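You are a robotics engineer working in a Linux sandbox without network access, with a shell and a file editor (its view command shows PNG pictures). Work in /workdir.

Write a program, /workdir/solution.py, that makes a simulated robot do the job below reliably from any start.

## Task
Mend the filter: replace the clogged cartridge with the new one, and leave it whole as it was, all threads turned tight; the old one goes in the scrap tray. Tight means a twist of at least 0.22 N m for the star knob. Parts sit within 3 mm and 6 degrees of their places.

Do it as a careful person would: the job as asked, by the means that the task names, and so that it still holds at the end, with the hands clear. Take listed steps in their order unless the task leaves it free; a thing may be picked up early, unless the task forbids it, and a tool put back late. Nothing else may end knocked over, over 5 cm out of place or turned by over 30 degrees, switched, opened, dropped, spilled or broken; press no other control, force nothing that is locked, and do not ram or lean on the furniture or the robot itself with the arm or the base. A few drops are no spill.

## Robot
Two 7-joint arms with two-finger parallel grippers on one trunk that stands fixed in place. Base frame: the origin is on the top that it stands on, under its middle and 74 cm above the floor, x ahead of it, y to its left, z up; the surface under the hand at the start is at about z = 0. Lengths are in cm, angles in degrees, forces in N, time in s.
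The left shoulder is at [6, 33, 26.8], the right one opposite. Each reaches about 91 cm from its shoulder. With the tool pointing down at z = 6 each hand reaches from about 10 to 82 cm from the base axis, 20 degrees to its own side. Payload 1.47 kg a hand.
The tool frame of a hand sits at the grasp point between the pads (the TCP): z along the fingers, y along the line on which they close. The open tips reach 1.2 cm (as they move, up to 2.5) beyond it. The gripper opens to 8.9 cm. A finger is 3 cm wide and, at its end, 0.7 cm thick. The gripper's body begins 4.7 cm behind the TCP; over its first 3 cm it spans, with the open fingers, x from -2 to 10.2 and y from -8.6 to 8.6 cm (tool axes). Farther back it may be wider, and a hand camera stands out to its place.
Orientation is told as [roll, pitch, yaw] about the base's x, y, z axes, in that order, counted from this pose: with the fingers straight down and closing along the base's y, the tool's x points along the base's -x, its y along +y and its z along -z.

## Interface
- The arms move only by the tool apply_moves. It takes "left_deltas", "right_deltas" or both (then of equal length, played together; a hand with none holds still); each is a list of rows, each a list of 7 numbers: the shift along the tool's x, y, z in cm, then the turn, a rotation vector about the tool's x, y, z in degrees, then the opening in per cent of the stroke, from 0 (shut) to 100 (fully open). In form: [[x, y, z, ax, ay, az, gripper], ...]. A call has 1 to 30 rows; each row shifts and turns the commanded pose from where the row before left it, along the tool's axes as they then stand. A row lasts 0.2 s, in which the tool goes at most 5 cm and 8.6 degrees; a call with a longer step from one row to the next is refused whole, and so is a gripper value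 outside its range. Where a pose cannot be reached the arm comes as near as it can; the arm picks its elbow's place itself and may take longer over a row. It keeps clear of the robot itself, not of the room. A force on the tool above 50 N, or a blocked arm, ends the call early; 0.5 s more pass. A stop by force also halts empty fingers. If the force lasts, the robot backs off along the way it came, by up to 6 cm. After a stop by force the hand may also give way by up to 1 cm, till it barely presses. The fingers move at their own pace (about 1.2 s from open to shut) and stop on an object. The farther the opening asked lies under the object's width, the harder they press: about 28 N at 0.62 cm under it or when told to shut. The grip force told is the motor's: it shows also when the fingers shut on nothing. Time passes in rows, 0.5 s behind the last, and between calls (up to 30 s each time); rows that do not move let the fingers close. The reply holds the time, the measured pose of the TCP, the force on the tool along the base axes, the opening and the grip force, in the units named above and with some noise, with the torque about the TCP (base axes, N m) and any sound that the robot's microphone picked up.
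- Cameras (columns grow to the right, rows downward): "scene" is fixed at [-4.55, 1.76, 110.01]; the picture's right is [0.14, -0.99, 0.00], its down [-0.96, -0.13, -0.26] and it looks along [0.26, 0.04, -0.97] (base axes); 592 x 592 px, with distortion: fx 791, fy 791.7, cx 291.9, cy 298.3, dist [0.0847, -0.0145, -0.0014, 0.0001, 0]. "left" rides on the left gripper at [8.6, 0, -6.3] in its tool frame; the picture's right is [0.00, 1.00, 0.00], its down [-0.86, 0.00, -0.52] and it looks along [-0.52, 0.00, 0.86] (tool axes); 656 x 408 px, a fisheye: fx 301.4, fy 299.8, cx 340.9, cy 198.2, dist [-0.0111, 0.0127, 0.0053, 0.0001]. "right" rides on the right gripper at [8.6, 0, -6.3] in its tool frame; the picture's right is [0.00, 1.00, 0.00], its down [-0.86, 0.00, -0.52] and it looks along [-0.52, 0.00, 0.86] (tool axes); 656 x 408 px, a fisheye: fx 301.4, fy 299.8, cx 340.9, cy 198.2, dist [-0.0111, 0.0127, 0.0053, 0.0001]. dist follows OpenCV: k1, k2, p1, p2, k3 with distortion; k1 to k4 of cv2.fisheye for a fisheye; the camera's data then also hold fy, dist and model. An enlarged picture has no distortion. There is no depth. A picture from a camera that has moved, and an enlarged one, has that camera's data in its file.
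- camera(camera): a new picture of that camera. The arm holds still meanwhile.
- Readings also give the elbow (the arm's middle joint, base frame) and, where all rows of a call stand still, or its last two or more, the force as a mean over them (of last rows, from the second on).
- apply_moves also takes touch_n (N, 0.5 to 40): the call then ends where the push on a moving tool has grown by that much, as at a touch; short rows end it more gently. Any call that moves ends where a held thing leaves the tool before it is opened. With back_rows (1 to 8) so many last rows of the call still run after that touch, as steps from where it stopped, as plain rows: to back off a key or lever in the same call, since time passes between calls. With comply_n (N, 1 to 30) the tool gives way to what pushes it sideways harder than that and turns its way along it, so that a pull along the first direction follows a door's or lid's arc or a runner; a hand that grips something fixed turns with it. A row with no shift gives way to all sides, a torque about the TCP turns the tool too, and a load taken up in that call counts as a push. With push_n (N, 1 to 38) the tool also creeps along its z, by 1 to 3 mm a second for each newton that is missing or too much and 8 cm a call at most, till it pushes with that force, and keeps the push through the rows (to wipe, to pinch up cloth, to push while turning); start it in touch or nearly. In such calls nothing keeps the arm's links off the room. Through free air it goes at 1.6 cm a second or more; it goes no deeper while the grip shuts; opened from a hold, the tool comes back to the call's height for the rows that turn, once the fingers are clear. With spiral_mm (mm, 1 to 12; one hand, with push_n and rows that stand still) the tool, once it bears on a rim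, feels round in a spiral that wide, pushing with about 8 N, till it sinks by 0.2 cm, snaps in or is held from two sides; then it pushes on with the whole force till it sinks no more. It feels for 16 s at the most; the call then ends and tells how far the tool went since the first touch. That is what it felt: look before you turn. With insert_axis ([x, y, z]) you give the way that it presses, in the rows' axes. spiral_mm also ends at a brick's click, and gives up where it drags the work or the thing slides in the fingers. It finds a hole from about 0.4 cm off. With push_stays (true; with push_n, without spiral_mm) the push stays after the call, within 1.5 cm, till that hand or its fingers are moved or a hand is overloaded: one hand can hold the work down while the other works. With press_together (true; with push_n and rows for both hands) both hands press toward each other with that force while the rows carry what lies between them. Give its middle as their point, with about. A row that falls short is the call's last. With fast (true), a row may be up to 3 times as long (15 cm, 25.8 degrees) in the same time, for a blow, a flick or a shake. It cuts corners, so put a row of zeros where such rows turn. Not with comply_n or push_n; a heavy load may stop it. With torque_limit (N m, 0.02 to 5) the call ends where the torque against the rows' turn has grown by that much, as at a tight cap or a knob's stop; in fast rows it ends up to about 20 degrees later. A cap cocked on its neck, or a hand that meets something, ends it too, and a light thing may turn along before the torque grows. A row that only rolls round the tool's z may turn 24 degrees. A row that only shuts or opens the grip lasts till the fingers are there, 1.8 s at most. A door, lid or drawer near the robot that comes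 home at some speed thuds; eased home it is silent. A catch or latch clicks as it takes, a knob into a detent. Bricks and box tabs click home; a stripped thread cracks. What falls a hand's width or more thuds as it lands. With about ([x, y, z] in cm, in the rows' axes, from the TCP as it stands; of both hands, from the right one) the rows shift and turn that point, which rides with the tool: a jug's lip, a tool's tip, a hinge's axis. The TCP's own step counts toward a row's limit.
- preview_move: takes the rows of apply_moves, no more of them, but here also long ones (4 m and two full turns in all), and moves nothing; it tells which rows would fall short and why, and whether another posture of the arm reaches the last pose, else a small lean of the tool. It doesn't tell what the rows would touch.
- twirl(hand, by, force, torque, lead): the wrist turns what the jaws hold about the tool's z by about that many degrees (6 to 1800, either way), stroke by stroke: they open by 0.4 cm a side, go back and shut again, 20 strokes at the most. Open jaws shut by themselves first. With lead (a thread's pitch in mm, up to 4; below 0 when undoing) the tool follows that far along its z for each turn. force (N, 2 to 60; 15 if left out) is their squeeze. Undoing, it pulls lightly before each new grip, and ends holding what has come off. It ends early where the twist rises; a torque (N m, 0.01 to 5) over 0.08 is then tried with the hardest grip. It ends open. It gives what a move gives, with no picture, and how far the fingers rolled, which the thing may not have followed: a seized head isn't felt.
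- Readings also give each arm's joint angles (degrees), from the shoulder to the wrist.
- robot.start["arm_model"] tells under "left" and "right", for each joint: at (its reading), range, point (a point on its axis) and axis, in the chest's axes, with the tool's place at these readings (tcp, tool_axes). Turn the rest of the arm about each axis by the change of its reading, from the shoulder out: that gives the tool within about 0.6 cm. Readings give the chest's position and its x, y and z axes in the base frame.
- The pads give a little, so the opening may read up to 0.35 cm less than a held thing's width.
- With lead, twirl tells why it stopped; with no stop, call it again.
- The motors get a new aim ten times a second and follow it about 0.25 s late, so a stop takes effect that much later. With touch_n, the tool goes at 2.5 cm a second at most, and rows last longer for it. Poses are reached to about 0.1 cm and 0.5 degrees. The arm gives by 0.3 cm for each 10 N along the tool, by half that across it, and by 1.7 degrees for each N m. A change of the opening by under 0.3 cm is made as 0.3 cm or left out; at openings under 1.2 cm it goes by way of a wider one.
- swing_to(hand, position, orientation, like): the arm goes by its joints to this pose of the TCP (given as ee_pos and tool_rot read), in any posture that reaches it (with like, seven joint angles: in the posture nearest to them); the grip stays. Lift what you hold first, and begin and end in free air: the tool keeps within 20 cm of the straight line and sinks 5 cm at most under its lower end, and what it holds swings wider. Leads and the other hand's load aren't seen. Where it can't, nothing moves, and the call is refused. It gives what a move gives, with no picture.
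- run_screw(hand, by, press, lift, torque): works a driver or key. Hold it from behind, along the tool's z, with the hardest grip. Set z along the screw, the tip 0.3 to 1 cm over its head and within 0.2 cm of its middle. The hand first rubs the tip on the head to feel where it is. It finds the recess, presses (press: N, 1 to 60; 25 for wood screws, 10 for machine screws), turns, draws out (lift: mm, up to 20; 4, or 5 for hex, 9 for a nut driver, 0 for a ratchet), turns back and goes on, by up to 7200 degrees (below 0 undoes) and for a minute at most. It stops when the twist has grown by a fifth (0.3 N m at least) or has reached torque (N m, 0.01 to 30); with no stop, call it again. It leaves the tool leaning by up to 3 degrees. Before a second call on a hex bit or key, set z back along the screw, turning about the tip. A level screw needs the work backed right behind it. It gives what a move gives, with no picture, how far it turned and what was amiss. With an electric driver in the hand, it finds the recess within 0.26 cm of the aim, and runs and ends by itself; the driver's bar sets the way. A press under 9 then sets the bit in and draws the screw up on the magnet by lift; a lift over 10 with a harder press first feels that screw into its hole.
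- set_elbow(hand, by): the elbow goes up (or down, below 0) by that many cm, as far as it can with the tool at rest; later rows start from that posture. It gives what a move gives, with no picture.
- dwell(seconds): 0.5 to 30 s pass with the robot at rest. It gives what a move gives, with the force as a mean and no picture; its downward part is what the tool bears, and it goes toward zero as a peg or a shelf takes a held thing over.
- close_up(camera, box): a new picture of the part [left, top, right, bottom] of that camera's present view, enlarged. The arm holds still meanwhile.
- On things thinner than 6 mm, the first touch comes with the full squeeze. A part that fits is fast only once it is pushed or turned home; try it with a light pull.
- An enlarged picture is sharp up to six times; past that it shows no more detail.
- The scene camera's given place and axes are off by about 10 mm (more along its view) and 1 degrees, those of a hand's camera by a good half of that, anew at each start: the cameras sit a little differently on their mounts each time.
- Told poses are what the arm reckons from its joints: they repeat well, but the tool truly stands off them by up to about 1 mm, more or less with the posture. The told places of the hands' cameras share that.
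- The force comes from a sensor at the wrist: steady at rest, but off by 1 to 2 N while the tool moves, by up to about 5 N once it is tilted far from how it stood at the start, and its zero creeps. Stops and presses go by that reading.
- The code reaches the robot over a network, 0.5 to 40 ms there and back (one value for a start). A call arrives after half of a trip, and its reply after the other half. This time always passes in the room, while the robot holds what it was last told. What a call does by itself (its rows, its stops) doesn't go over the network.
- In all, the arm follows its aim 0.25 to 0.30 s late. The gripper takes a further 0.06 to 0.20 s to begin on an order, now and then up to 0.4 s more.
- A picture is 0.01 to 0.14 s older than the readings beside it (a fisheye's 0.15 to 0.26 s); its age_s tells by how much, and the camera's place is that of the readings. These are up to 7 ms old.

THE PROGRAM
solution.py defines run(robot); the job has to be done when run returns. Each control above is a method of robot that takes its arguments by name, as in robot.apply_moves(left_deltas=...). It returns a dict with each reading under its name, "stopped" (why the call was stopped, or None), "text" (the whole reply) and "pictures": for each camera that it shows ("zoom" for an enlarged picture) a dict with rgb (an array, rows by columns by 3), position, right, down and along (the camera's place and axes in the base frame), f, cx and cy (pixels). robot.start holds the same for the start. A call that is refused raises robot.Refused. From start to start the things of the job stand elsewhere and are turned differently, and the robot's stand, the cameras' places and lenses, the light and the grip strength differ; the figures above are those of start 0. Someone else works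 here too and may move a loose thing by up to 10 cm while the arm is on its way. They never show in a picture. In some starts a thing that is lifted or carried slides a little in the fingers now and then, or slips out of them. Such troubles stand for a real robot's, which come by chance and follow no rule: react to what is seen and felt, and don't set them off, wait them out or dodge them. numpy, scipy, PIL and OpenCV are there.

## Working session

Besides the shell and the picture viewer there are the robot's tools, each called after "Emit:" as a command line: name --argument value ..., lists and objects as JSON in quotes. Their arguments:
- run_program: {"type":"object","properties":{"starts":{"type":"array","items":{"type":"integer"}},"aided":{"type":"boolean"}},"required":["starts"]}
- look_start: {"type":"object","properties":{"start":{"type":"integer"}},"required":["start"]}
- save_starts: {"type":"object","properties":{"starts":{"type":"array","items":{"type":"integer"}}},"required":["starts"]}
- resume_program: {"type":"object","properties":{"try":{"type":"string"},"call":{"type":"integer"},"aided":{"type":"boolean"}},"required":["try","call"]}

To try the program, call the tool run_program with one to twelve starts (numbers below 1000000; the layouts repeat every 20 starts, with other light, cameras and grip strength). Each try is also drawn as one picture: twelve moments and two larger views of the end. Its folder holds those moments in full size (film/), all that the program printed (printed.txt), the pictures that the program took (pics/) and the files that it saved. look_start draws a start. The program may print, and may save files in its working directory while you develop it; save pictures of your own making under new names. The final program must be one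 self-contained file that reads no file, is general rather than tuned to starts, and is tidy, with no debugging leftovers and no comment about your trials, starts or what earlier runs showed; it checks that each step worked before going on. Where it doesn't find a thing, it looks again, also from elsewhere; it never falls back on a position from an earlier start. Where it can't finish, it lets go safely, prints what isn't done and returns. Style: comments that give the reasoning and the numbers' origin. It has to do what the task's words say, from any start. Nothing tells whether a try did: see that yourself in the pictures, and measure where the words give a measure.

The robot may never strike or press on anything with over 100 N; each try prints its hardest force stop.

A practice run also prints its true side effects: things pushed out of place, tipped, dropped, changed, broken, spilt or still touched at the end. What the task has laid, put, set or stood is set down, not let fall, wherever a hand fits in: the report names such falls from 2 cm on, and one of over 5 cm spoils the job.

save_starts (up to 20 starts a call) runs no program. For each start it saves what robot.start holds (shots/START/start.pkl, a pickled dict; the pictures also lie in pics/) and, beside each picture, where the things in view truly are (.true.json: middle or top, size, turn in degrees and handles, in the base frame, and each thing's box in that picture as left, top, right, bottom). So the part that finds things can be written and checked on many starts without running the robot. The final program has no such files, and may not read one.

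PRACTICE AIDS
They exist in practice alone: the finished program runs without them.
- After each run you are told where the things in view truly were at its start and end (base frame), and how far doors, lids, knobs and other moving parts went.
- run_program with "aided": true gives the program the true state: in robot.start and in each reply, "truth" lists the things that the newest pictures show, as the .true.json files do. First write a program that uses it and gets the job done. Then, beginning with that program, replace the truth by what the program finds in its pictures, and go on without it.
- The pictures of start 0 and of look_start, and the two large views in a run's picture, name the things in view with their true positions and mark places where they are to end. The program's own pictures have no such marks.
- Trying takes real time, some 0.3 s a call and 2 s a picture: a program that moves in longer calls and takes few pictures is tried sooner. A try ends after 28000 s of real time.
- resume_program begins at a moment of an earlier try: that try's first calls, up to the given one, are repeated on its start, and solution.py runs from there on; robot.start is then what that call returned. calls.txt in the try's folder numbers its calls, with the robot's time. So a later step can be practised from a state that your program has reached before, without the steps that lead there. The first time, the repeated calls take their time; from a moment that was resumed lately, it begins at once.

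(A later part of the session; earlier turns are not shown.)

```bash
cd /workdir && cat build.sh && wc -l src/*.py && cat src/00_head.py src/10_view.py src/20_shape.py
```

```text
#!/bin/bash
# build.sh [final | N (inject seed)]
cd /workdir; cat src/*.py > solution.py; [ "$1" = final ] || sed "s/^_INJECT = 0/_INJECT = ${1:-0}/" dev.py >> solution.py
python -c "exec(open('solution.py').read().replace('open(\"log.txt\", \"a\")','None'))" && wc -l solution.py
   50 src/00_head.py
  158 src/10_view.py
  196 src/20_shape.py
  151 src/30_parts.py
   86 src/35_bench.py
  207 src/40_hand.py
   91 src/45_plan.py
  347 src/50_work.py
  304 src/60_job.py
 1590 total
"""Mend the filter: both star knobs and the cover off, the clogged cartridge into the scrap tray,
the new one onto its seat, the cover and the knobs on again, and the knobs tight.

Each part is measured with a hand's camera, by laying its edges on those of an enlarged picture:
before it is gripped, while it is held and after it is let go. So a part that was moved, has slid
in the fingers or has fallen is noticed, looked for, stood upright and taken anew.

Lengths are in cm and angles in degrees, in the base frame. The sizes of the parts and of the
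filter are as measured on them; where they stand is found in the pictures.
"""
import re
from contextlib import suppress
from dataclasses import dataclass, replace
from functools import cached_property
from itertools import product

import cv2
import numpy as np
from scipy.optimize import least_squares
from scipy.spatial.transform import Rotation

# The robot
STROKE = 8.88                       # the gripper's full opening
TIP, FINGER = 2.5, 1.5              # how far the shut tips reach past the TCP; half their width
NEAREST, FARTHEST = 18.5, 68.0      # the ring round a shoulder that fingers reach pointing down
WORK_AREA, WORK_SPAN = (35, 0), 72  # the middle and half width of a square round both rings
# Leaning back farther, the gripper's body hangs lower than the tips; leaning forward farther,
# the wrist does. Past STEEP the wrist comes down low enough to need a clear lane.
LEAST_LEAN, STEEP, MOST_LEAN = -25, 30, 65

# The filter: how far its studs stand from its axis, and heights over the bench
STUD, STUD_TOP, FILTER_TOP = 6.2, 12.5, 13.5
COVER_SEAT, CARTRIDGE_SEAT, KNOB_SEAT = 2.4, 3.0, 10.5
THREAD_START = 11.2                 # where a knob's foot comes to rest before it is turned
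PITCH = 1.25                        # of the studs' M8 thread, in mm
# Twists in N m: a good margin over the 0.22 asked for, yet under the 0.5 where the pads slip
SNUG, TIGHT = 0.35, 0.45

# The other things on the bench
TRAY_FLOOR, TRAY_RIM = 0.4, 3.0
TALL = 27.0                         # the leaflet on its easel

# Moving about
SURVEY = 34.0                       # the TCP's height for a wide view
CARRY = 23.0                        # its least in travel: the gripper's body clears the leaflet
HOVER = 7.5                         # over a grip: the tips clear the part, the camera sees it all
SPARE = 2.4                         # how much wider than a part the fingers open round it
BRISK, GENTLE = 0.5, 0.2            # cm a row going down: through free air, and onto a seat


# --------------------------------------------------------------------------
# Poses and pictures
# --------------------------------------------------------------------------

UP = np.array([0.0, 0.0, 1.0])
FINGERS_DOWN = np.diag([-1.0, 1.0, -1.0])  # the tool's axes at roll, pitch, yaw = 0


class Trouble(Exception):
    """A step failed in a way that trying again will not put right."""


class Blocked(Trouble):
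    """An arm did not get to a pose."""


class Slipped(Exception):
    """What the hand held has left it."""


def wrap(angle, period=360.0):
    return (angle + period / 2) % period - period / 2


def heading(vector):
    return np.degrees(np.arctan2(vector[1], vector[0]))


def direction(angle):
    return np.array([np.cos(np.radians(angle)), np.sin(np.radians(angle)), 0.0])


def unit(vector):
    return vector / np.linalg.norm(vector, axis=-1, keepdims=True)


def at_height(point, z):
    return np.array([point[0], point[1], z], float)


def apart(a, b):
    """The level distance between places."""
    return np.linalg.norm(np.asarray(a)[..., :2] - np.asarray(b)[..., :2], axis=-1)


def turned(rotation_vector):
    return Rotation.from_rotvec(rotation_vector, degrees=True).as_matrix()


def turn_of(matrix):
    return Rotation.from_matrix(matrix).as_rotvec(degrees=True)


def tool_down(yaw, lean=0.0):
    """Fingers down, the camera on the side away from yaw; lean raises the camera."""
    return turned(UP * yaw) @ FINGERS_DOWN @ turned([0, lean, 0])


def yaw_of(tool):
    """The yaw of a tool, from its closing line, which stays level when it leans."""
    return wrap(heading(tool[:, 1]) - 90)


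def lean_of(tool):
    return np.degrees(np.arctan2(tool[2, 0], -tool[2, 2]))


def along_sight(eye, point, z):
    """Where the line of sight through a point meets the height z."""
    return eye + (point - eye) * (z - eye[2]) / (point[2] - eye[2])


class View:
    """A picture with its camera. mount corrects the camera's told place (cm) and
    turn (degrees), both in the camera's own axes."""

    def __init__(self, picture, mount=np.zeros(6)):
        told = np.array([picture["right"], picture["down"], picture["along"]], float)
        self.picture = picture
        self.rgb = picture["rgb"]
        self.position = np.array(picture["position"]) + mount[:3] @ told
        self.axes = turned(mount[3:]) @ told

    def project(self, points):
        """Base-frame points (..., 3) to pixels (..., 2); far outside if behind."""
        lens = self.picture
        x, y, z = np.moveaxis((points - self.position) @ self.axes.T, -1, 0)
        if lens.get("model") == "fisheye":
            r = np.hypot(x, y) + 1e-9
            angle = np.arctan2(r, z)
            scale = angle * np.polyval([*lens["dist"][::-1], 1], angle ** 2) / r
            hidden = angle > 1.05  # the fisheye's image circle ends near 62 degrees
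        else:
            scale = 1 / np.maximum(z, 1e-3)
            r2 = (x * x + y * y) * scale ** 2
            hidden = r2 > 9
            if "dist" in lens:
                hidden = r2 > 1  # beyond the picture, where the polynomial folds back
                scale = scale * (1 + lens["dist"][0] * r2 + lens["dist"][1] * r2 ** 2)
        pixels = np.stack([lens["cx"] + lens["f"] * x * scale,
                           lens["cy"] + lens.get("fy", lens["f"]) * y * scale], -1)
        return np.where(hidden[..., None], -1e4, pixels)

    def shows(self, pixels, margin=2):
        rows, columns = self.rgb.shape[:2]
        return ((pixels >= margin) & (pixels <= np.array([columns, rows]) - 1 - margin)).all(-1)

    def from_above(self, image, plan, z):
        """The image as it would look from straight above if all of it lay at height z."""
        return sample(image, self.project(plan.points(z)))

    @cached_property
    def colours(self):
        """Masks by hue and saturation. Whatever the light, the bench top stays near hue
        190 and saturation 0.5, the cover near hue 222 and the tray near hue 0."""
        smooth = cv2.GaussianBlur(self.rgb, (0, 0), 0.8).astype(np.float32) / 255
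        hue, saturation, value = cv2.split(cv2.cvtColor(smooth, cv2.COLOR_RGB2HSV))
        bench = (hue > 165) & (hue < 206) & (saturation > 0.32) & (value > 0.12)
        level = np.median(value[bench]) if bench.any() else 0.5
        masks = {
            "bench": bench & (value > 0.4 * level),
            "blue": (hue > 210) & (hue < 245) & (saturation > 0.45) & (value > 0.3 * level),
            "red": (np.abs(wrap(hue)) < 12) & (saturation > 0.35) & (value > 0.3 * level),
            "tan": (hue > 13) & (hue < 65) & (saturation > 0.12) & (value > 0.15 * level),
            "pale": (saturation < 0.27) & (value > 0.85 * level),
            "dark": (saturation < 0.33) & (value < 0.85 * level) | (value < 0.4 * level),
        }
        return {name: mask.astype(np.float32) for name, mask in masks.items()}

    def mask(self, colours):
        return np.max([self.colours[name] for name in colours], axis=0)


def sample(image, pixels):
    """The image at a 2-D array of pixels, interpolated; 0 outside."""
    pixels = pixels.astype(np.float32)
    return cv2.remap(image, pixels[..., 0], pixels[..., 1], cv2.INTER_LINEAR)


class Plan:
    """A square of the bench as a grid: x runs along the columns, y along the rows."""

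    def __init__(self, centre, half, cell):
        self.cell = cell
        self.corner = np.array(centre[:2], float) - half
        steps = np.arange(round(2 * half / cell) + 1)
        self.places = self.place(np.dstack(np.meshgrid(steps, steps)))

    def points(self, z):
        return np.dstack([self.places, np.full(self.places.shape[:2], z)])

    def place(self, cells):
        return self.corner + np.asarray(cells) * self.cell

    def cells(self, places):
        return (np.asarray(places)[..., :2] - self.corner) / self.cell


# --------------------------------------------------------------------------
# Measuring a part: its edges are laid on those in a picture
# --------------------------------------------------------------------------

class Pose:
    """Where a part is: the middle of its foot, and its axes (z through its top)."""

    def __init__(self, foot, axes=np.eye(3)):
        self.foot, self.axes = np.array(foot, float), axes

    def __call__(self, points):
        return self.foot + np.asarray(points) @ self.axes.T

    @property
    def tilt(self):
        return np.degrees(np.arccos(np.clip(self.axes[2, 2], -1, 1)))

    @property
    def spin(self):
        return heading(self.axes[:, 0])

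    def upright(self, z):
        """Stood straight, with its foot at the height z."""
        return Pose(at_height(self.foot, z), turned(UP * self.spin))

    def shifted(self, shift):
        return Pose(self.foot + shift, self.axes)

    def turned_about(self, pivot, rotation):
        """Turned about a point of its own."""
        axes = rotation @ self.axes
        return Pose(self(pivot) - axes @ pivot, axes)

    def spun(self, angle):
        return Pose(self.foot, self.axes @ turned(UP * angle))

    def seen_from(self, position, axes):
        return Pose((self.foot - position) @ axes, axes.T @ self.axes)

    def carried_by(self, position, axes):
        return Pose(position + axes @ self.foot, axes @ self.axes)


def ring(radius, count, x=0.0, lobe=0.0):
    """A circle, or with lobe a star of six lobes."""
    angles = np.linspace(0, 2 * np.pi, count, endpoint=False)
    radii = radius + lobe * np.cos(6 * angles)
    return np.c_[x + radii * np.cos(angles), radii * np.sin(angles), np.zeros(count)]


def oblong(half_length, half_width):
    along, across = np.linspace(-half_length, half_length, 50), np.linspace(-half_width, half_width, 10)
    half = np.r_[np.c_[along, np.full(50, -half_width)], np.c_[np.full(8, half_length), across[1:-1]]]
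    return np.c_[np.r_[half, -half], np.zeros(2 * len(half))]


def edge(outline, z, *faces):
    """Edge points along a closed, anticlockwise outline at a height, as rows of point,
    tangent and the normals of the one or two faces that meet there."""
    points = outline + UP * z
    tangents = unit(np.roll(points, -1, 0) - np.roll(points, 1, 0))
    upward = np.broadcast_to(UP, points.shape)
    normals = {"outside": np.cross(tangents, UP), "above": upward, "below": -upward}
    return np.stack([points, tangents, normals[faces[0]], normals[faces[-1]]], 1)


def wall(outline, low, high, count):
    """The like for the upright lines between the facets of a wall."""
    facets = np.cross(unit(np.roll(outline, -1, 0) - outline), UP)
    upward = np.broadcast_to(UP, outline.shape)
    return np.concatenate([np.stack([outline + UP * z, upward, facets, np.roll(facets, 1, 0)], 1)
                           for z in np.linspace(low, high, count)])


class Shape:
    """A part's creases, which show if either of their faces does; its contours, which show
    only against the background; the discs (height, radius) of it that hide what is behind
    them; and the turn about its axis after which it looks the same (0 for a round part)."""

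    def __init__(self, creases, contours, discs, period=0):
        self.edges, self.discs, self.period = np.concatenate(creases + contours), discs, period
        self.is_crease = np.arange(len(self.edges)) < sum(map(len, creases))
        self.inside = np.concatenate([ring(0.7 * radius, 12) + UP * z for z, radius in discs])

    def span(self, pose):
        """The heights of its lowest and highest point."""
        heights = pose(self.edges[:, 0])[:, 2]
        return heights.min(), heights.max()

    def outline(self, view, pose):
        """The edge points that show at a pose, with their pixels and normals in the picture."""
        points, tangents, face, other_face = np.moveaxis(self.edges, 1, 0)
        sight = (view.position - pose.foot) @ pose.axes - points
        one, other = (sight * face).sum(1) > 0, (sight * other_face).sum(1) > 0
        seen = np.where(self.is_crease, one | other, one ^ other)
        for z, radius in self.discs:
            share = (z - points[:, 2]) / (sight[:, 2] + 1e-9)
            through = np.hypot(*(points + share[:, None] * sight)[:, :2].T) < radius
            seen &= ~(through & (share > 1e-3) & (share < 1))
        points, tangents = points[seen], tangents[seen]
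        pixels = view.project(pose(points))
        along = view.project(pose(points + 0.01 * tangents)) - pixels + 1e-9
        inside = view.shows(pixels)
        return points[inside], pixels[inside], unit(along[inside, ::-1] * [1, -1])


class EdgeFit:
    """Finds the pose at which a shape's edges lie on those of a picture. The part turns
    about its point pivot, and is about as far off as the place near."""

    def __init__(self, view, kind, pivot, near):
        self.view, self.kind, self.shape, self.pivot = view, kind, kind.shape, pivot
        self.mask = view.mask(kind.colours)
        ends = view.project(near + np.outer([0, 0.1], view.axes[0]))
        self.scale = 10 * np.linalg.norm(ends[1] - ends[0])  # pixels to the cm at the part
        self.coarse, self.fine = self.slopes(0.07), self.slopes(0.02)

    def slopes(self, blur):
        """How the three colours change per cm across and down the blurred picture. The
        logarithm makes an edge on the black knob count like one on the white cap."""
        smooth = cv2.GaussianBlur(np.log(self.view.rgb.astype(np.float32) + 25), (0, 0),
                                  max(0.8, blur * self.scale))
        return [cv2.Sobel(smooth, cv2.CV_32F, *order, scale=self.scale / 8) for order in ((1, 0), (0, 1))]

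    @staticmethod
    def strength(slopes, pixels, normals):
        across, down = (sample(slope, pixels) for slope in slopes)
        return np.linalg.norm(across * normals[..., :1] + down * normals[..., 1:], axis=-1)

    def fill(self, pose, shifts=np.zeros((1, 3))):
        """For each shift of a pose, the share of the part that has the part's colour."""
        return sample(self.mask, self.view.project(pose(self.shape.inside) + shifts[:, None])).mean(1)

    def slide(self, pose, shifts):
        """The best of these shifts of a pose, with its rough merit."""
        points, _, normals = self.shape.outline(self.view, pose)
        if len(points) < 20:
            return -np.inf, pose
        pixels = self.view.project(pose(points[::2]) + shifts[:, None])
        merits = (np.tanh(self.strength(self.coarse, pixels, normals[::2]) / 1.5) - 0.5).sum(1)
        merits += 40 * self.fill(pose, shifts)
        return merits.max(), pose.shifted(shifts[merits.argmax()])

    def refine(self, guess, leeway, frame):
        """Draw each edge point to the nearest strong edge, in an ever narrower band. The part
        may shift and turn by about leeway along the axes of frame (0 holds it), and spin.
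        Gives the pose and, for each edge point, how well the picture bears it out."""
        leeway = np.r_[leeway, self.shape.period]
        step, free = np.zeros(7), np.flatnonzero(leeway)

        def pose_at(values):
            step[free] = values
            return (guess.spun(step[6]).turned_about(self.pivot, turned(frame @ step[3:6]))
                    .shifted(frame @ step[:3]))

        def gaps(values):
            return ((self.view.project(pose_at(values)(points)) - found) * normals).sum(1) / self.scale

        values = step[free]
        for band in (0.25, 0.15, 0.1, 0.06, 0.06):
            points, pixels, normals = self.shape.outline(self.view, pose_at(values))
            if len(points) < 20:
                return guess, np.zeros(1000)
            offsets = np.linspace(-band, band, 41)
            lines = pixels[:, None] + self.scale * offsets[:, None] * normals[:, None]
            strength = self.strength(self.fine, lines, normals[:, None])
            peaks = np.arange(len(points)), (strength * np.exp(-(offsets / band) ** 2)).argmax(1)
            found, weight = lines[peaks], np.tanh(strength[peaks] / 2.5)
            # Edges are good to about 0.2 mm; those farther off belong to something else.
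            values = least_squares(lambda v: np.r_[gaps(v) * weight / 0.02, v / leeway[free]],
                                   values, loss="soft_l1", x_scale=leeway[free], max_nfev=8).x
        return pose_at(values), weight * np.exp(-(gaps(values) / 0.04) ** 2)

    def best(self, groups, shifts, leeway, frame=np.eye(3)):
        """The pose that explains most of the picture, and the share of its edges borne out;
        none counts where the part's colour is lacking. Guesses come in groups, and the most
        promising of each are followed up, as is the very first just as it is."""
        starts = [groups[0][0]]
        for guesses in groups:
            tries = sorted((self.slide(guess, shifts) for guess in guesses), key=lambda one: -one[0])
            starts += [pose for _, pose in tries[:max(3, 10 // len(groups))]]
        pose, support = max((self.refine(pose, leeway, frame) for pose in starts),
                            key=lambda fit: (fit[1] - 0.9 * self.kind.sure).sum() + 80 * self.fill(fit[0]))
        return pose, float(support.mean() * (self.fill(pose)[0] >= self.kind.least_fill))


def spread(reach, step):
    """Steps to both sides, the smallest first."""
    count = int(np.ceil(reach / step))
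    return np.array(sorted(np.arange(-count, count + 1) * step, key=abs))


def grid(first, second, axes=np.eye(3)[:2]):
    return np.array(list(product(first, second))) @ axes
```

```bash
cd /workdir && cat src/30_parts.py src/35_bench.py
```

```text
# --------------------------------------------------------------------------
# The parts, and how they are found in a picture
# --------------------------------------------------------------------------

@dataclass(frozen=True)
class Grip:
    """Where the fingers can close on a part."""
    height: float           # of the TCP, along the part's axis from its foot
    width: float
    endwise: bool = False   # whether they close along that axis instead of across it


@dataclass(frozen=True)
class Kind:
    """A kind of part. Heights count from its foot."""
    shape: Shape
    colours: tuple      # the masks in which it shows
    top: tuple          # the height and radius of its round top
    middle: float       # the height about which its colour gathers, however it lies
    height: float
    reach: float        # how far it stands out from its axis
    grip: Grip          # by which it is fitted
    other_grip: Grip    # for where it lies against something
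    rests: tuple        # the tilts at which it can rest on a level top
    propped: tuple      # more tilts to try, for where it leans on something
    sure: float         # the share of its edges that a picture must bear out
    least_fill: float = 0  # the share of it that shows in its colour, even in the hand's shadow

    def box(self, pose, margin):
        """The corners of a box that holds the part with some room to spare."""
        across = self.top[1] + margin
        return pose(list(product((-self.reach - margin, self.reach + margin), (-across, across),
                                 (-margin, self.height + margin))))

    def spins(self, pose, step):
        return [pose.spun(angle) for angle in spread(self.shape.period / 2, step)]


def cover_shape():
    """Blue on blue shows poorly, so of the lid only the contours and the holes count."""
    lid, bar, head, bowl = ring(3.7, 60), oblong(7.4, 1.2), ring(1.25, 20), ring(3.35, 30)
    beside, beyond = np.abs(lid[:, 1]) > 1.5, np.abs(bar[:, 0]) > 3.8
    return Shape([edge(ring(0.55, 16, x), 8.1, "above") for x in (-STUD, STUD)],
                 [edge(lid, 7.95, "outside", "above")[beside], edge(lid, 7.3, "outside", "below")[beside],
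                  edge(bar, 8.0, "outside", "above")[beyond], edge(bar, 7.45, "outside", "below")[beyond],
                  edge(head, 10.45, "outside", "above"), wall(head, 9.2, 10.3, 4),
                  edge(bowl, 0, "outside", "below"), wall(bowl, 0.5, 6.5, 8)],
                 discs=[(8.0, 3.6), (10.4, 1.2)], period=180)


def knob_shape():
    """A black star on a brass hub, with a bore through both."""
    star, hub = ring(1.586, 60, lobe=0.193), ring(0.925, 36)
    return Shape([edge(star, 3.0, "outside", "above"), edge(star, 1.68, "outside", "below"),
                  edge(ring(0.42, 36), 3.0, "above"), edge(hub, 0, "outside", "below"),
                  edge(ring(0.42, 36), 0, "below")],
                 [wall(hub, 0.1, 1.6, 10), wall(star, 1.9, 2.8, 5)],
                 discs=[(0.0, 0.9), (0.8, 0.9), (1.68, 1.5), (2.3, 1.38), (3.0, 1.38)], period=60)


def cartridge_shape():
    """Pleats between two caps, of which only the lower has a hole."""
    cap = ring(2.5, 60)
    return Shape([edge(cap, 6.3, "outside", "above"), edge(cap, 5.68, "outside"),
                  edge(cap, 0.7, "outside"), edge(cap, 0, "outside", "below"),
                  edge(ring(1.05, 36), 0, "below")],
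                 [wall(cap, 0.15, 0.55, 2), wall(cap, 5.85, 6.2, 2), wall(ring(2.35, 30), 1, 5.4, 10)],
                 discs=[(0.5, 2.4), (5.9, 2.4)])


# The grips are high enough that the tips clear the bench (knob) and the lid (cover), and that the
# gripper's body clears the studs (cartridge).
KNOB = Kind(knob_shape(), ("dark", "tan"), top=(3.0, 1.5), middle=2.0, height=3.0, reach=1.8,
            grip=Grip(2.8, 3.4), other_grip=Grip(1.5, 3.0, endwise=True),
            rests=(0, 65, 90, 180), propped=(20,), sure=0.58)
COVER = Kind(cover_shape(), ("blue",), top=(8.1, 3.7), middle=8.0, height=10.5, reach=7.4,
             grip=Grip(10.8, 2.5), other_grip=Grip(2.5, 6.7),
             rests=(0, 88, 135), propped=(18,), sure=0.33, least_fill=0.5)
NEW = Kind(cartridge_shape(), ("pale",), top=(6.4, 2.5), middle=3.2, height=6.4, reach=2.5,
           grip=Grip(5.5, 4.9), other_grip=Grip(3.2, 6.4, endwise=True),
           rests=(0, 90, 180), propped=(18, 40, 68, 112), sure=0.58)
OLD = replace(NEW, colours=("tan",))
FREE = [3, 3, 0.5, 10, 10, 20]  # the leeway of a part that lies loose, along and about x, y and z


def disc(radius, cell):
    """A round window for filters on a plan."""
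    steps = np.sort(spread(radius, cell))
    return (np.hypot(*np.meshgrid(steps, steps)) <= radius).astype(np.uint8)


def sightings(view, kind, z, lead):
    """Points at which a part of this kind may show if it rests at the height z, the likeliest
    first: its colours gather in a patch of its size, with bench round it, and near a lead."""
    plan = Plan(WORK_AREA, WORK_SPAN, 0.4)
    height, radius = kind.top
    mask, bench = (view.from_above(view.mask(colours), plan, z + height)
                   for colours in (kind.colours, ["bench"]))
    size = radius / plan.cell
    patch = cv2.GaussianBlur(mask, (0, 0), 0.6 * size) - cv2.GaussianBlur(mask, (0, 0), 1.5 * size)
    bench = cv2.GaussianBlur(bench, (0, 0), 6 / plan.cell)
    peaks = (patch == cv2.dilate(patch, disc(radius, plan.cell))) & (patch > 0.1) & (bench > 0.1)
    merit = patch + bench - (0 if lead is None else apart(plan.places, lead) / 100)
    return list(plan.points(z + height)[peaks][np.argsort(-merit[peaks])])


def fit_standing(view, kind, guess, reach, rise):
    """The pose of a part that stands within reach of a guess, and within rise of its height."""
    top, steps = UP * kind.top[0], spread(reach, 0.15)
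    return EdgeFit(view, kind, top, guess(top)).best([kind.spins(guess, 6)], grid(steps, steps), [3, 3, rise, 0, 0, 0])


def fit_lying(view, kind, guess, reach):
    """The like for a part that does not stand straight. It may have rolled; its tilt is in doubt
    if it was seen from afar; and which end of a cartridge is which shows only from some sides."""
    middle, steps = UP * kind.middle, spread(reach, 0.15)
    groups = [kind.spins(guess, 10),
              [guess.turned_about(middle, turned(12 * direction(angle))) for angle in range(0, 360, 45)]]
    if not kind.shape.period:
        groups.append([guess.turned_about(middle, turned(180 * guess.axes[:, 0]))])
    return EdgeFit(view, kind, middle, guess(middle)).best(groups, grid(steps, steps), FREE)


def fit_fallen(view, kind, point, floors):
    """The pose of a part that shows at a point, and rests in any way on one of these heights.
    Of its spins only those are tried that bring it lowest."""
    middle, steps = UP * kind.middle, spread(1.3 + kind.reach / 3, 0.2)

    def guesses(tilt):
        poses = kind.spins(Pose([0, 0, 0], turned([tilt, 0, 0])), 10)
        rises = [pose(middle)[2] - kind.shape.span(pose)[0] for pose in poses]
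        bearings = np.linspace(0, 360, 1 + int(30 * np.sin(np.radians(tilt))), endpoint=False)
        for (pose, rise), floor, bearing in product(zip(poses, rises), floors, bearings):
            if rise < min(rises) + 0.07:
                axes = turned(UP * bearing) @ pose.axes
                yield Pose(along_sight(view.position, point, floor + rise) - axes @ middle, axes)

    groups = [list(guesses(tilt)) for tilt in kind.rests + kind.propped]
    return EdgeFit(view, kind, middle, point).best(groups, grid(steps, steps), FREE)


def fit_held(view, kind, guess, tool, swing):
    """The pose of a part between the pads, where it can only slide along the tool's x and z
    and swing about its y."""
    top = UP * kind.top[0]
    guesses = [pose.turned_about(top, turned(tool[:, 1] * angle)) for angle in spread(swing, 6)
               for pose in (kind.spins(guess, 15) if kind is KNOB else [guess])]
    shifts = grid(spread(swing / 30, 0.15), np.arange(-0.4, 2.5, 0.15), tool.T[[0, 2]])
    return EdgeFit(view, kind, top, guess(top)).best([guesses], shifts, [1, 0.2, 2, 0.3, 15, 0], tool)


# --------------------------------------------------------------------------
# The bench: where there is room, and where the tray is
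# --------------------------------------------------------------------------

def hand_outline(gap):
    """Points of the underside of the hand at an opening, in the tool's axes: the finger tips,
    their knuckles, the gripper's body, the camera and the wrist."""
    blocks = [(-FINGER, FINGER, gap / 2 + 0.9, 2.2), (-FINGER, FINGER, gap / 2 + 3.9, -2.5),
              (-2, 10.2, 8.6, -4.7), (10, 13, 3, -6), (-6, -2, 5, -12)]
    return np.array([(x, y, z) for near, far, side, z in blocks
                     for x in np.linspace(near, far, 6) for y in np.linspace(-side, side, 9)])


class Bench:
    """What the hands' pictures have shown of the bench top."""

    def __init__(self):
        self.plan = Plan(WORK_AREA, WORK_SPAN, 1.0)
        self.bare = np.zeros(self.plan.places.shape[:2], bool)
        self.red = self.bare.copy()

    def survey(self, view):
        """Specks of the right colour, as on the leaflet, do not count."""
        for seen, colour, z in ((self.bare, "bench", 0), (self.red, "red", TRAY_RIM / 2)):
            share = view.from_above(view.colours[colour], self.plan, z)
            seen |= cv2.morphologyEx(share, cv2.MORPH_OPEN, np.ones((5, 5))) > 0.9

    def footprint(self, item):
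        corners = np.round(self.plan.cells(item.pose(item.kind.shape.edges[:, 0]))).astype(np.int32)
        covered = cv2.fillConvexPoly(np.zeros(self.bare.shape, np.uint8), cv2.convexHull(corners), 1)
        return cv2.dilate(covered, np.ones((3, 3))) > 0

    def heights(self, body, items, without=None):
        """How high things may stand on each cell, given the filter's body and the items.
        What has never been seen bare is taken for tall, unless it is a small patch."""
        along, across = np.abs(np.moveaxis((self.plan.places - body.foot[:2]) @ body.axes[:2, :2], -1, 0))
        unseen = ~self.bare & ~self.red & ((along > 12) | (across > 7))
        if without:
            unseen &= ~self.footprint(without)
        unseen = cv2.morphologyEx(unseen.astype(np.uint8), cv2.MORPH_OPEN, np.ones((3, 3)))
        tall = cv2.morphologyEx(unseen, cv2.MORPH_OPEN, disc(6, self.plan.cell))
        layers = [
            (np.hypot(along - STUD, across) < 2.2, STUD_TOP),
            ((along < 8) & (across < 4.4) | (along < 10.5) & (across < 1.5), COVER_SEAT),  # block, ports
            ((along < 8.2) & (across < 6), 0.7),  # the plate under it
            # A tall thing's patch takes in the bench that it hides, so its border counts as lower.
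            (tall > 0, np.minimum(NEW.height + 3 * self.room(tall == 0), TALL)),
            (self.room(~self.red) > 3.5, TRAY_FLOOR),
            (self.red, TRAY_RIM),
            (unseen > 0, NEW.height),
        ]
        heights = np.select(*zip(*layers), 0).astype(np.float32)
        for item in items:
            if item is not without:
                heights = np.maximum(heights, self.footprint(item) * np.float32(item.kind.shape.span(item.pose)[1]))
        return heights

    def under(self, values, places):
        """The values of the cells at these places."""
        return sample(values, self.plan.cells(places).reshape(1, -1, 2)).reshape(np.shape(places)[:-1])

    def crowding(self, heights, points):
        """A cost for how these points dip into things: a deep dip anywhere is likely to be a
        touch, and where there is no way without one, the fewer the better."""
        dips = np.maximum(self.under(heights, points) - points[:, 2], 0)
        return 15 * min(dips.max(), 2) + 30 * dips.mean()

    def tallest(self, heights, start, end, radius):
        """The greatest height within a radius of the straight way."""
        return self.under(cv2.dilate(heights, disc(radius, self.plan.cell)), np.linspace(start, end, 40)).max()

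    def room(self, taken):
        """For each cell, how far it is to the nearest that is taken."""
        return self.plan.cell * cv2.distanceTransform((~taken).astype(np.uint8), cv2.DIST_L2, 5)

    def tray_room(self, view):
        """For each cell, how far it lies inside the tray as this picture shows it. The tray
        is the one large red thing; its hull bridges what the fingers hide."""
        red = view.from_above(view.colours["red"], self.plan, TRAY_RIM / 2) > 0.5
        patches, _ = cv2.findContours(red.astype(np.uint8), cv2.RETR_EXTERNAL, cv2.CHAIN_APPROX_SIMPLE)
        inside = np.zeros(red.shape, np.uint8)
        if patches:
            cv2.fillConvexPoly(inside, cv2.convexHull(max(patches, key=cv2.contourArea)), 1)
        return self.room(inside == 0) - self.plan.cell / 2
```

```bash
cd /workdir && cat src/40_hand.py src/45_plan.py
```

```text
# --------------------------------------------------------------------------
# One arm with its gripper and camera
# --------------------------------------------------------------------------

class Hand:
    """Moves an arm by absolute poses, and takes pictures with its camera."""

    def __init__(self, robot, side):
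        self.robot, self.side = robot, side
        self.model = {key: np.array(value) for key, value in robot.start["arm_model"][side].items()}
        self.chest = np.array(robot.start["chest position"])
        self.shoulder = self.chest + self.model["point"][0]
        self.sense = np.sign(self.model["axis"][0][2])  # which way the first joint counts
        self.load_width = None  # the opening on what it holds
        self.read(robot.start, trust=1)
        self.opening = min(100.0, 100 * self.gap / STROKE)
        self.mount = np.zeros(6)
        self.lens = robot.start["pictures"][side]
        self.lens_tool = self.position, self.tool

    def read(self, reply, trust):
        """Take in a reply. Rows start from the commanded pose, which is never told and
        lies up to 1 mm off the measured one; so it is tracked here, and drawn toward
        the measured pose by the share trust."""
        self.reply = reply
        self.position = np.array(reply[self.side + "_ee_pos"], float)
        turn = Rotation.from_euler("xyz", reply[self.side + "_tool_rot"], degrees=True)
        self.tool = turn.as_matrix() @ FINGERS_DOWN
        self.gap = reply[self.side + "_finger_gap"]
        self.joints = np.array(reply[self.side + "_joint angles"])
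        if trust == 1:
            self.aim, self.aim_tool = self.position, self.tool
        else:
            self.aim = self.aim + trust * (self.position - self.aim)
            self.aim_tool = self.aim_tool @ turned(trust * turn_of(self.aim_tool.T @ self.tool))
        if self.load_width and self.gap < self.load_width - 0.8:
            self.load_width = None
            raise Slipped
        return reply["stopped"]

    # Where the arm can go

    def forward(self, joints):
        """The TCP and the tool's axes at these joint angles."""
        model = self.model
        rotation, shift = np.eye(3), self.chest
        for step, point in zip(turned(unit(model["axis"]) * (joints - model["at"])[:, None]),
                               model["point"]):
            shift, rotation = shift + rotation @ (point - step @ point), rotation @ step
        return shift + rotation @ model["tcp"], rotation @ model["tool_axes"].T

    def posture(self, position, tool):
        """Joint angles for a pose with the elbow up, which keeps the links off the bench
        and the mast; None where there are none."""
        def miss(joints):
            reached, axes = self.forward(joints)
            return np.r_[reached - position, turn_of(axes.T @ tool), 0.01 * joints[2]]

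        low, high = self.model["range"].T + [[1], [-1]]
        guess = [self.sense * self.bearing(position), 0, 0, 120, 0, 60,
                 -self.sense * self.twist(position, yaw_of(tool))]
        fit = least_squares(miss, np.clip(guess, low + 1, high - 1), bounds=(low, high), max_nfev=40)
        return fit.x if np.abs(fit.fun[:6]).max() < 0.1 else None

    def bearing(self, position):
        return heading(position[:2] - self.shoulder[:2])

    def twist(self, position, yaw):
        """How far the last joint stands from its middle, where the camera is on the side
        away from the shoulder."""
        return wrap(yaw - self.bearing(position) - 180)

    def yaw_for(self, position, twist):
        return wrap(self.bearing(position) + 180 + twist)

    def ease(self, position):
        """How far a place lies inside the ring that the fingers reach pointing down."""
        radius = apart(position, self.shoulder)
        return np.minimum(radius - NEAREST, FARTHEST - radius)

    # Moving

    def follow(self, poses, still=0, **options):
        """Play one row for each pose; tells why it was stopped, if it was."""
        poses = poses + poses[-1:] * still
        for first in range(0, len(poses), 30):
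            rows = []
            for position, tool in poses[first:first + 30]:
                shift = (position - self.aim) @ self.aim_tool
                rows.append([*shift.tolist(), *turn_of(self.aim_tool.T @ tool).tolist(), self.opening])
                self.aim, self.aim_tool = position, tool
            reply = self.robot.apply_moves(**{self.side + "_deltas": rows}, **options)
            lost = reply["stopped"] or np.linalg.norm(reply[self.side + "_ee_pos"] - self.aim) > 0.3
            self.read(reply, trust=1 if lost or "push_n" in options else 0.3)
            if lost:
                break
        return self.reply["stopped"]

    def move(self, position, tool=None, step=2.0, **options):
        """Go in a straight line, by step cm a row at the most."""
        tool = self.aim_tool if tool is None else tool
        shift, turn = position - self.aim, turn_of(self.aim_tool.T @ tool)
        rows = int(max(np.linalg.norm(shift) / step, np.linalg.norm(turn) / 8)) + 1
        return self.follow([(self.aim + share * shift, self.aim_tool @ turned(share * turn))
                            for share in np.arange(1, rows + 1) / rows], **options)

    def settle(self, position, tool):
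        """Go to a pose and correct for the joints' play, to 0.4 mm where it can."""
        for _ in range(4):
            self.move(position, tool, step=1.0, still=1)
            if apart(self.position, position) < 0.04:
                break

    def feel_down(self, z, step):
        """Go straight down to a height, or till something is touched; tells if it was.
        The force reading wavers by 2 N in a move, so a touch is taken at 3.5 N."""
        return bool(self.move(at_height(self.aim, z), step=step, touch_n=3.5))

    def rise(self, z):
        if self.position[2] < z - 0.3:
            self.move(at_height(self.aim, z))

    def travel(self, position, tool, over):
        """Go up to the height over, across, and end at the pose's yaw and lean above its
        place. The last joint turns the way that does not pass its end, and the way
        bends round the shoulder where it would come too near."""
        self.rise(over)
        start, end = self.aim, at_height(position, max(over, position[2]))
        wound = -self.sense * self.joints[6]
        twists = (wound + wrap(self.twist(start, yaw_of(self.aim_tool)) - wound),
                  self.twist(end, yaw_of(tool)))
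        leans = [turn_of(tool_down(yaw_of(axes)).T @ axes) for axes in (self.aim_tool, tool)]
        nearest = min(apart(start, self.shoulder), apart(end, self.shoulder), NEAREST + 6)
        way = []
        for share in np.linspace(0, 1, 201):
            place = start + share * (end - start)
            place = place + direction(self.bearing(place)) * max(0, nearest - apart(place, self.shoulder))
            yaw = self.yaw_for(place, twists[0] + share * (twists[1] - twists[0]))
            way.append((place, tool_down(yaw) @ turned(leans[0] + share * (leans[1] - leans[0]))))
        # Rows of about 2.5 cm or 6 degrees, shorter at both ends so that nothing is jerked.
        cost = np.cumsum([0] + [max(np.linalg.norm(b[0] - a[0]) / 2.5,
                                    np.linalg.norm(turn_of(a[1].T @ b[1])) / 5)
                                for a, b in zip(way, way[1:])])
        rows = int(cost[-1]) + 2
        shares = np.arange(1, rows + 1) / rows
        shares = shares - 0.3 * np.sin(2 * np.pi * shares) / (2 * np.pi)
        picks = np.minimum(np.searchsorted(cost, shares * cost[-1]), 200)
        self.follow([way[index] for index in picks[:-1]] + [(end, tool)])
        if self.is_at(end, tool) and abs(self.joints[2]) > 20:  # rows let the elbow sag sideways
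            self.read(self.robot.set_elbow(hand=self.side, by=20), trust=0.3)
        if not self.is_at(end, tool) or np.abs(self.joints[[2, 4]]).max() > 60:
            self.swing(end, tool)
        if not self.is_at(end, tool):
            raise Blocked(f"the {self.side} arm cannot get to {end.round()}")

    def swing(self, position, tool):
        """Go by the joints into the elbow-up posture, if there is a way."""
        joints = self.posture(position, tool)
        orientation = Rotation.from_matrix(tool @ FINGERS_DOWN).as_euler("xyz", degrees=True)
        with suppress(self.robot.Refused):
            self.read(self.robot.swing_to(hand=self.side, position=position.tolist(),
                                          orientation=orientation.tolist(),
                                          like=(self.joints if joints is None else joints).tolist()), trust=1)
            if self.is_at(position, tool):
                self.aim, self.aim_tool = position, tool

    def is_at(self, position, tool):
        return (np.linalg.norm(self.position - position) < 0.5
                and np.linalg.norm(turn_of(self.tool.T @ tool)) < 2)

    def grip(self, gap):
        """Open to a gap in cm, or shut with 0, and wait till the fingers are there."""
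        self.opening = min(100.0, 100 * gap / STROKE)
        self.follow([(self.aim, self.aim_tool)])
        self.follow([(self.aim, self.aim_tool)])

    def twirl(self, by, torque):
        """Turn a knob along its thread; tells why it stopped, if it did."""
        self.load_width = None
        stopped = self.read(self.robot.twirl(hand=self.side, by=by, lead=float(np.sign(by)) * PITCH,
                                             force=30, torque=torque), trust=1)
        self.opening = 0.0 if self.reply[self.side + "_grasp_force"] > 5 else 100 * self.gap / STROKE
        return stopped or ""

    # Looking

    def rest(self):
        """A picture is up to 0.26 s old, and has to be of the pose that is told with it."""
        self.read(self.robot.dwell(seconds=0.5), trust=0)

    def look(self):
        self.rest()
        return View(self.robot.camera(camera=self.side)["pictures"][self.side], self.mount)

    def look_closely(self, points):
        """An enlarged picture that holds these base-frame points."""
        self.rest()
        position, tool = self.lens_tool
        as_at_first = position + (points - self.position) @ self.tool @ tool.T
        pixels = View(self.lens, self.mount).project(as_at_first)
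        rows, columns = self.lens["rgb"].shape[:2]
        low = np.clip(pixels.min(0), 0, [columns - 60, rows - 60])
        high = np.clip(pixels.max(0), low + 59, [columns - 1, rows - 1])
        box = [int(value) for value in (*low, *high)]
        return View(self.robot.close_up(camera=self.side, box=box)["pictures"]["zoom"], self.mount)


# --------------------------------------------------------------------------
# Ways to take a part and to put it down
# --------------------------------------------------------------------------

@dataclass(eq=False)
class Item:
    """One loose part, with where it last rested."""
    name: str
    kind: Kind
    must_stand: bool = True
    pose: Pose = None

    @property
    def middle(self):
        return self.pose(UP * self.kind.middle)

    @property
    def lies(self):
        return 20 < self.pose.tilt < 160

    @property
    def facing(self):
        """The direction of its top where it lies, or of the cover's ears where that stands."""
        if self.lies:
            return heading(self.pose.axes[:, 2])
        return self.pose.spin if self.kind is COVER else 0

    def best_rest(self, axis):
        """Held with its axis so in the tool's axes, the tilt at which it is best put down, and
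        a cost for that. Each part rights itself from a tilt of over 20 degrees, so 12 may be left."""
        def cost(rest):
            lean, left = lean_for(axis, rest, MOST_LEAN if self.must_stand else STEEP)
            return (left if left < 12 else 10 * left) + self.must_stand * rest / 3 + abs(lean) / 10

        rest = min(self.kind.rests, key=cost)
        return rest, cost(rest)


def lean_for(axis, tilt, most):
    """The lean of the tool that brings an axis, given in the tool's axes, nearest to a tilt;
    and how far from that tilt it then is."""
    leans = np.arange(LEAST_LEAN, most + 0.1, 0.25)
    rise = axis[0] * np.sin(np.radians(leans)) - axis[2] * np.cos(np.radians(leans))
    left = np.abs(np.degrees(np.arccos(np.clip(rise, -1, 1))) - tilt)
    best = (left + np.abs(leans) / 20).argmin()
    return leans[best], left[best]


@dataclass(frozen=True)
class Grasp:
    """A way to take an item."""
    hand: Hand
    grip: Grip
    turn: float  # the tool's yaw, counted from the way that the item faces
    lean: float

    def pose(self, item):
        """The TCP and the tool's axes: the tips stay off the floor, the body off the item."""
        position, (low, high) = item.pose(UP * self.grip.height), item.kind.shape.span(item.pose)
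        tool = tool_down(item.facing + self.turn, self.lean)
        tips = np.abs(tool[2]) @ [FINGER, 0, TIP]
        return at_height(position, max(position[2], low + tips + 0.15, high - 3.4)), tool

    def likeness(self, other):
        """How far it would fail for the same reason as another: by the fingers or by the body."""
        turn = abs(wrap(self.turn - other.turn))
        return (self.grip is other.grip) * ((turn < 30 or turn > 150) + (turn < 30 and self.lean == other.lean))


def ways_to_take(item, hand):
    """A part that lies is stood up by taking it with the tool leaning back and its top toward
    the camera, and then leaning forward."""
    kind, leans = item.kind, (0, LEAST_LEAN, -15, 15, STEEP)
    grip = kind.other_grip if kind is COVER and item.pose.tilt > 110 else kind.grip
    turns = (0, 180) if item.lies or kind is COVER else range(0, 360, 20)
    ways = [Grasp(hand, grip, turn, lean) for turn, lean in product(turns, leans)]
    if item.lies:
        ways += [Grasp(hand, kind.other_grip, turn + 90 * kind.other_grip.endwise, 0) for turn in turns]
    return ways


@dataclass(frozen=True)
class Spot:
    """Where and how the load is to be put down."""
    place: np.ndarray
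    yaw: float                # of the tool
    tilt: float = 0           # of the load
    most_lean: float = STEEP
    square: bool = False      # whether the load's own x has to lie along yaw
```

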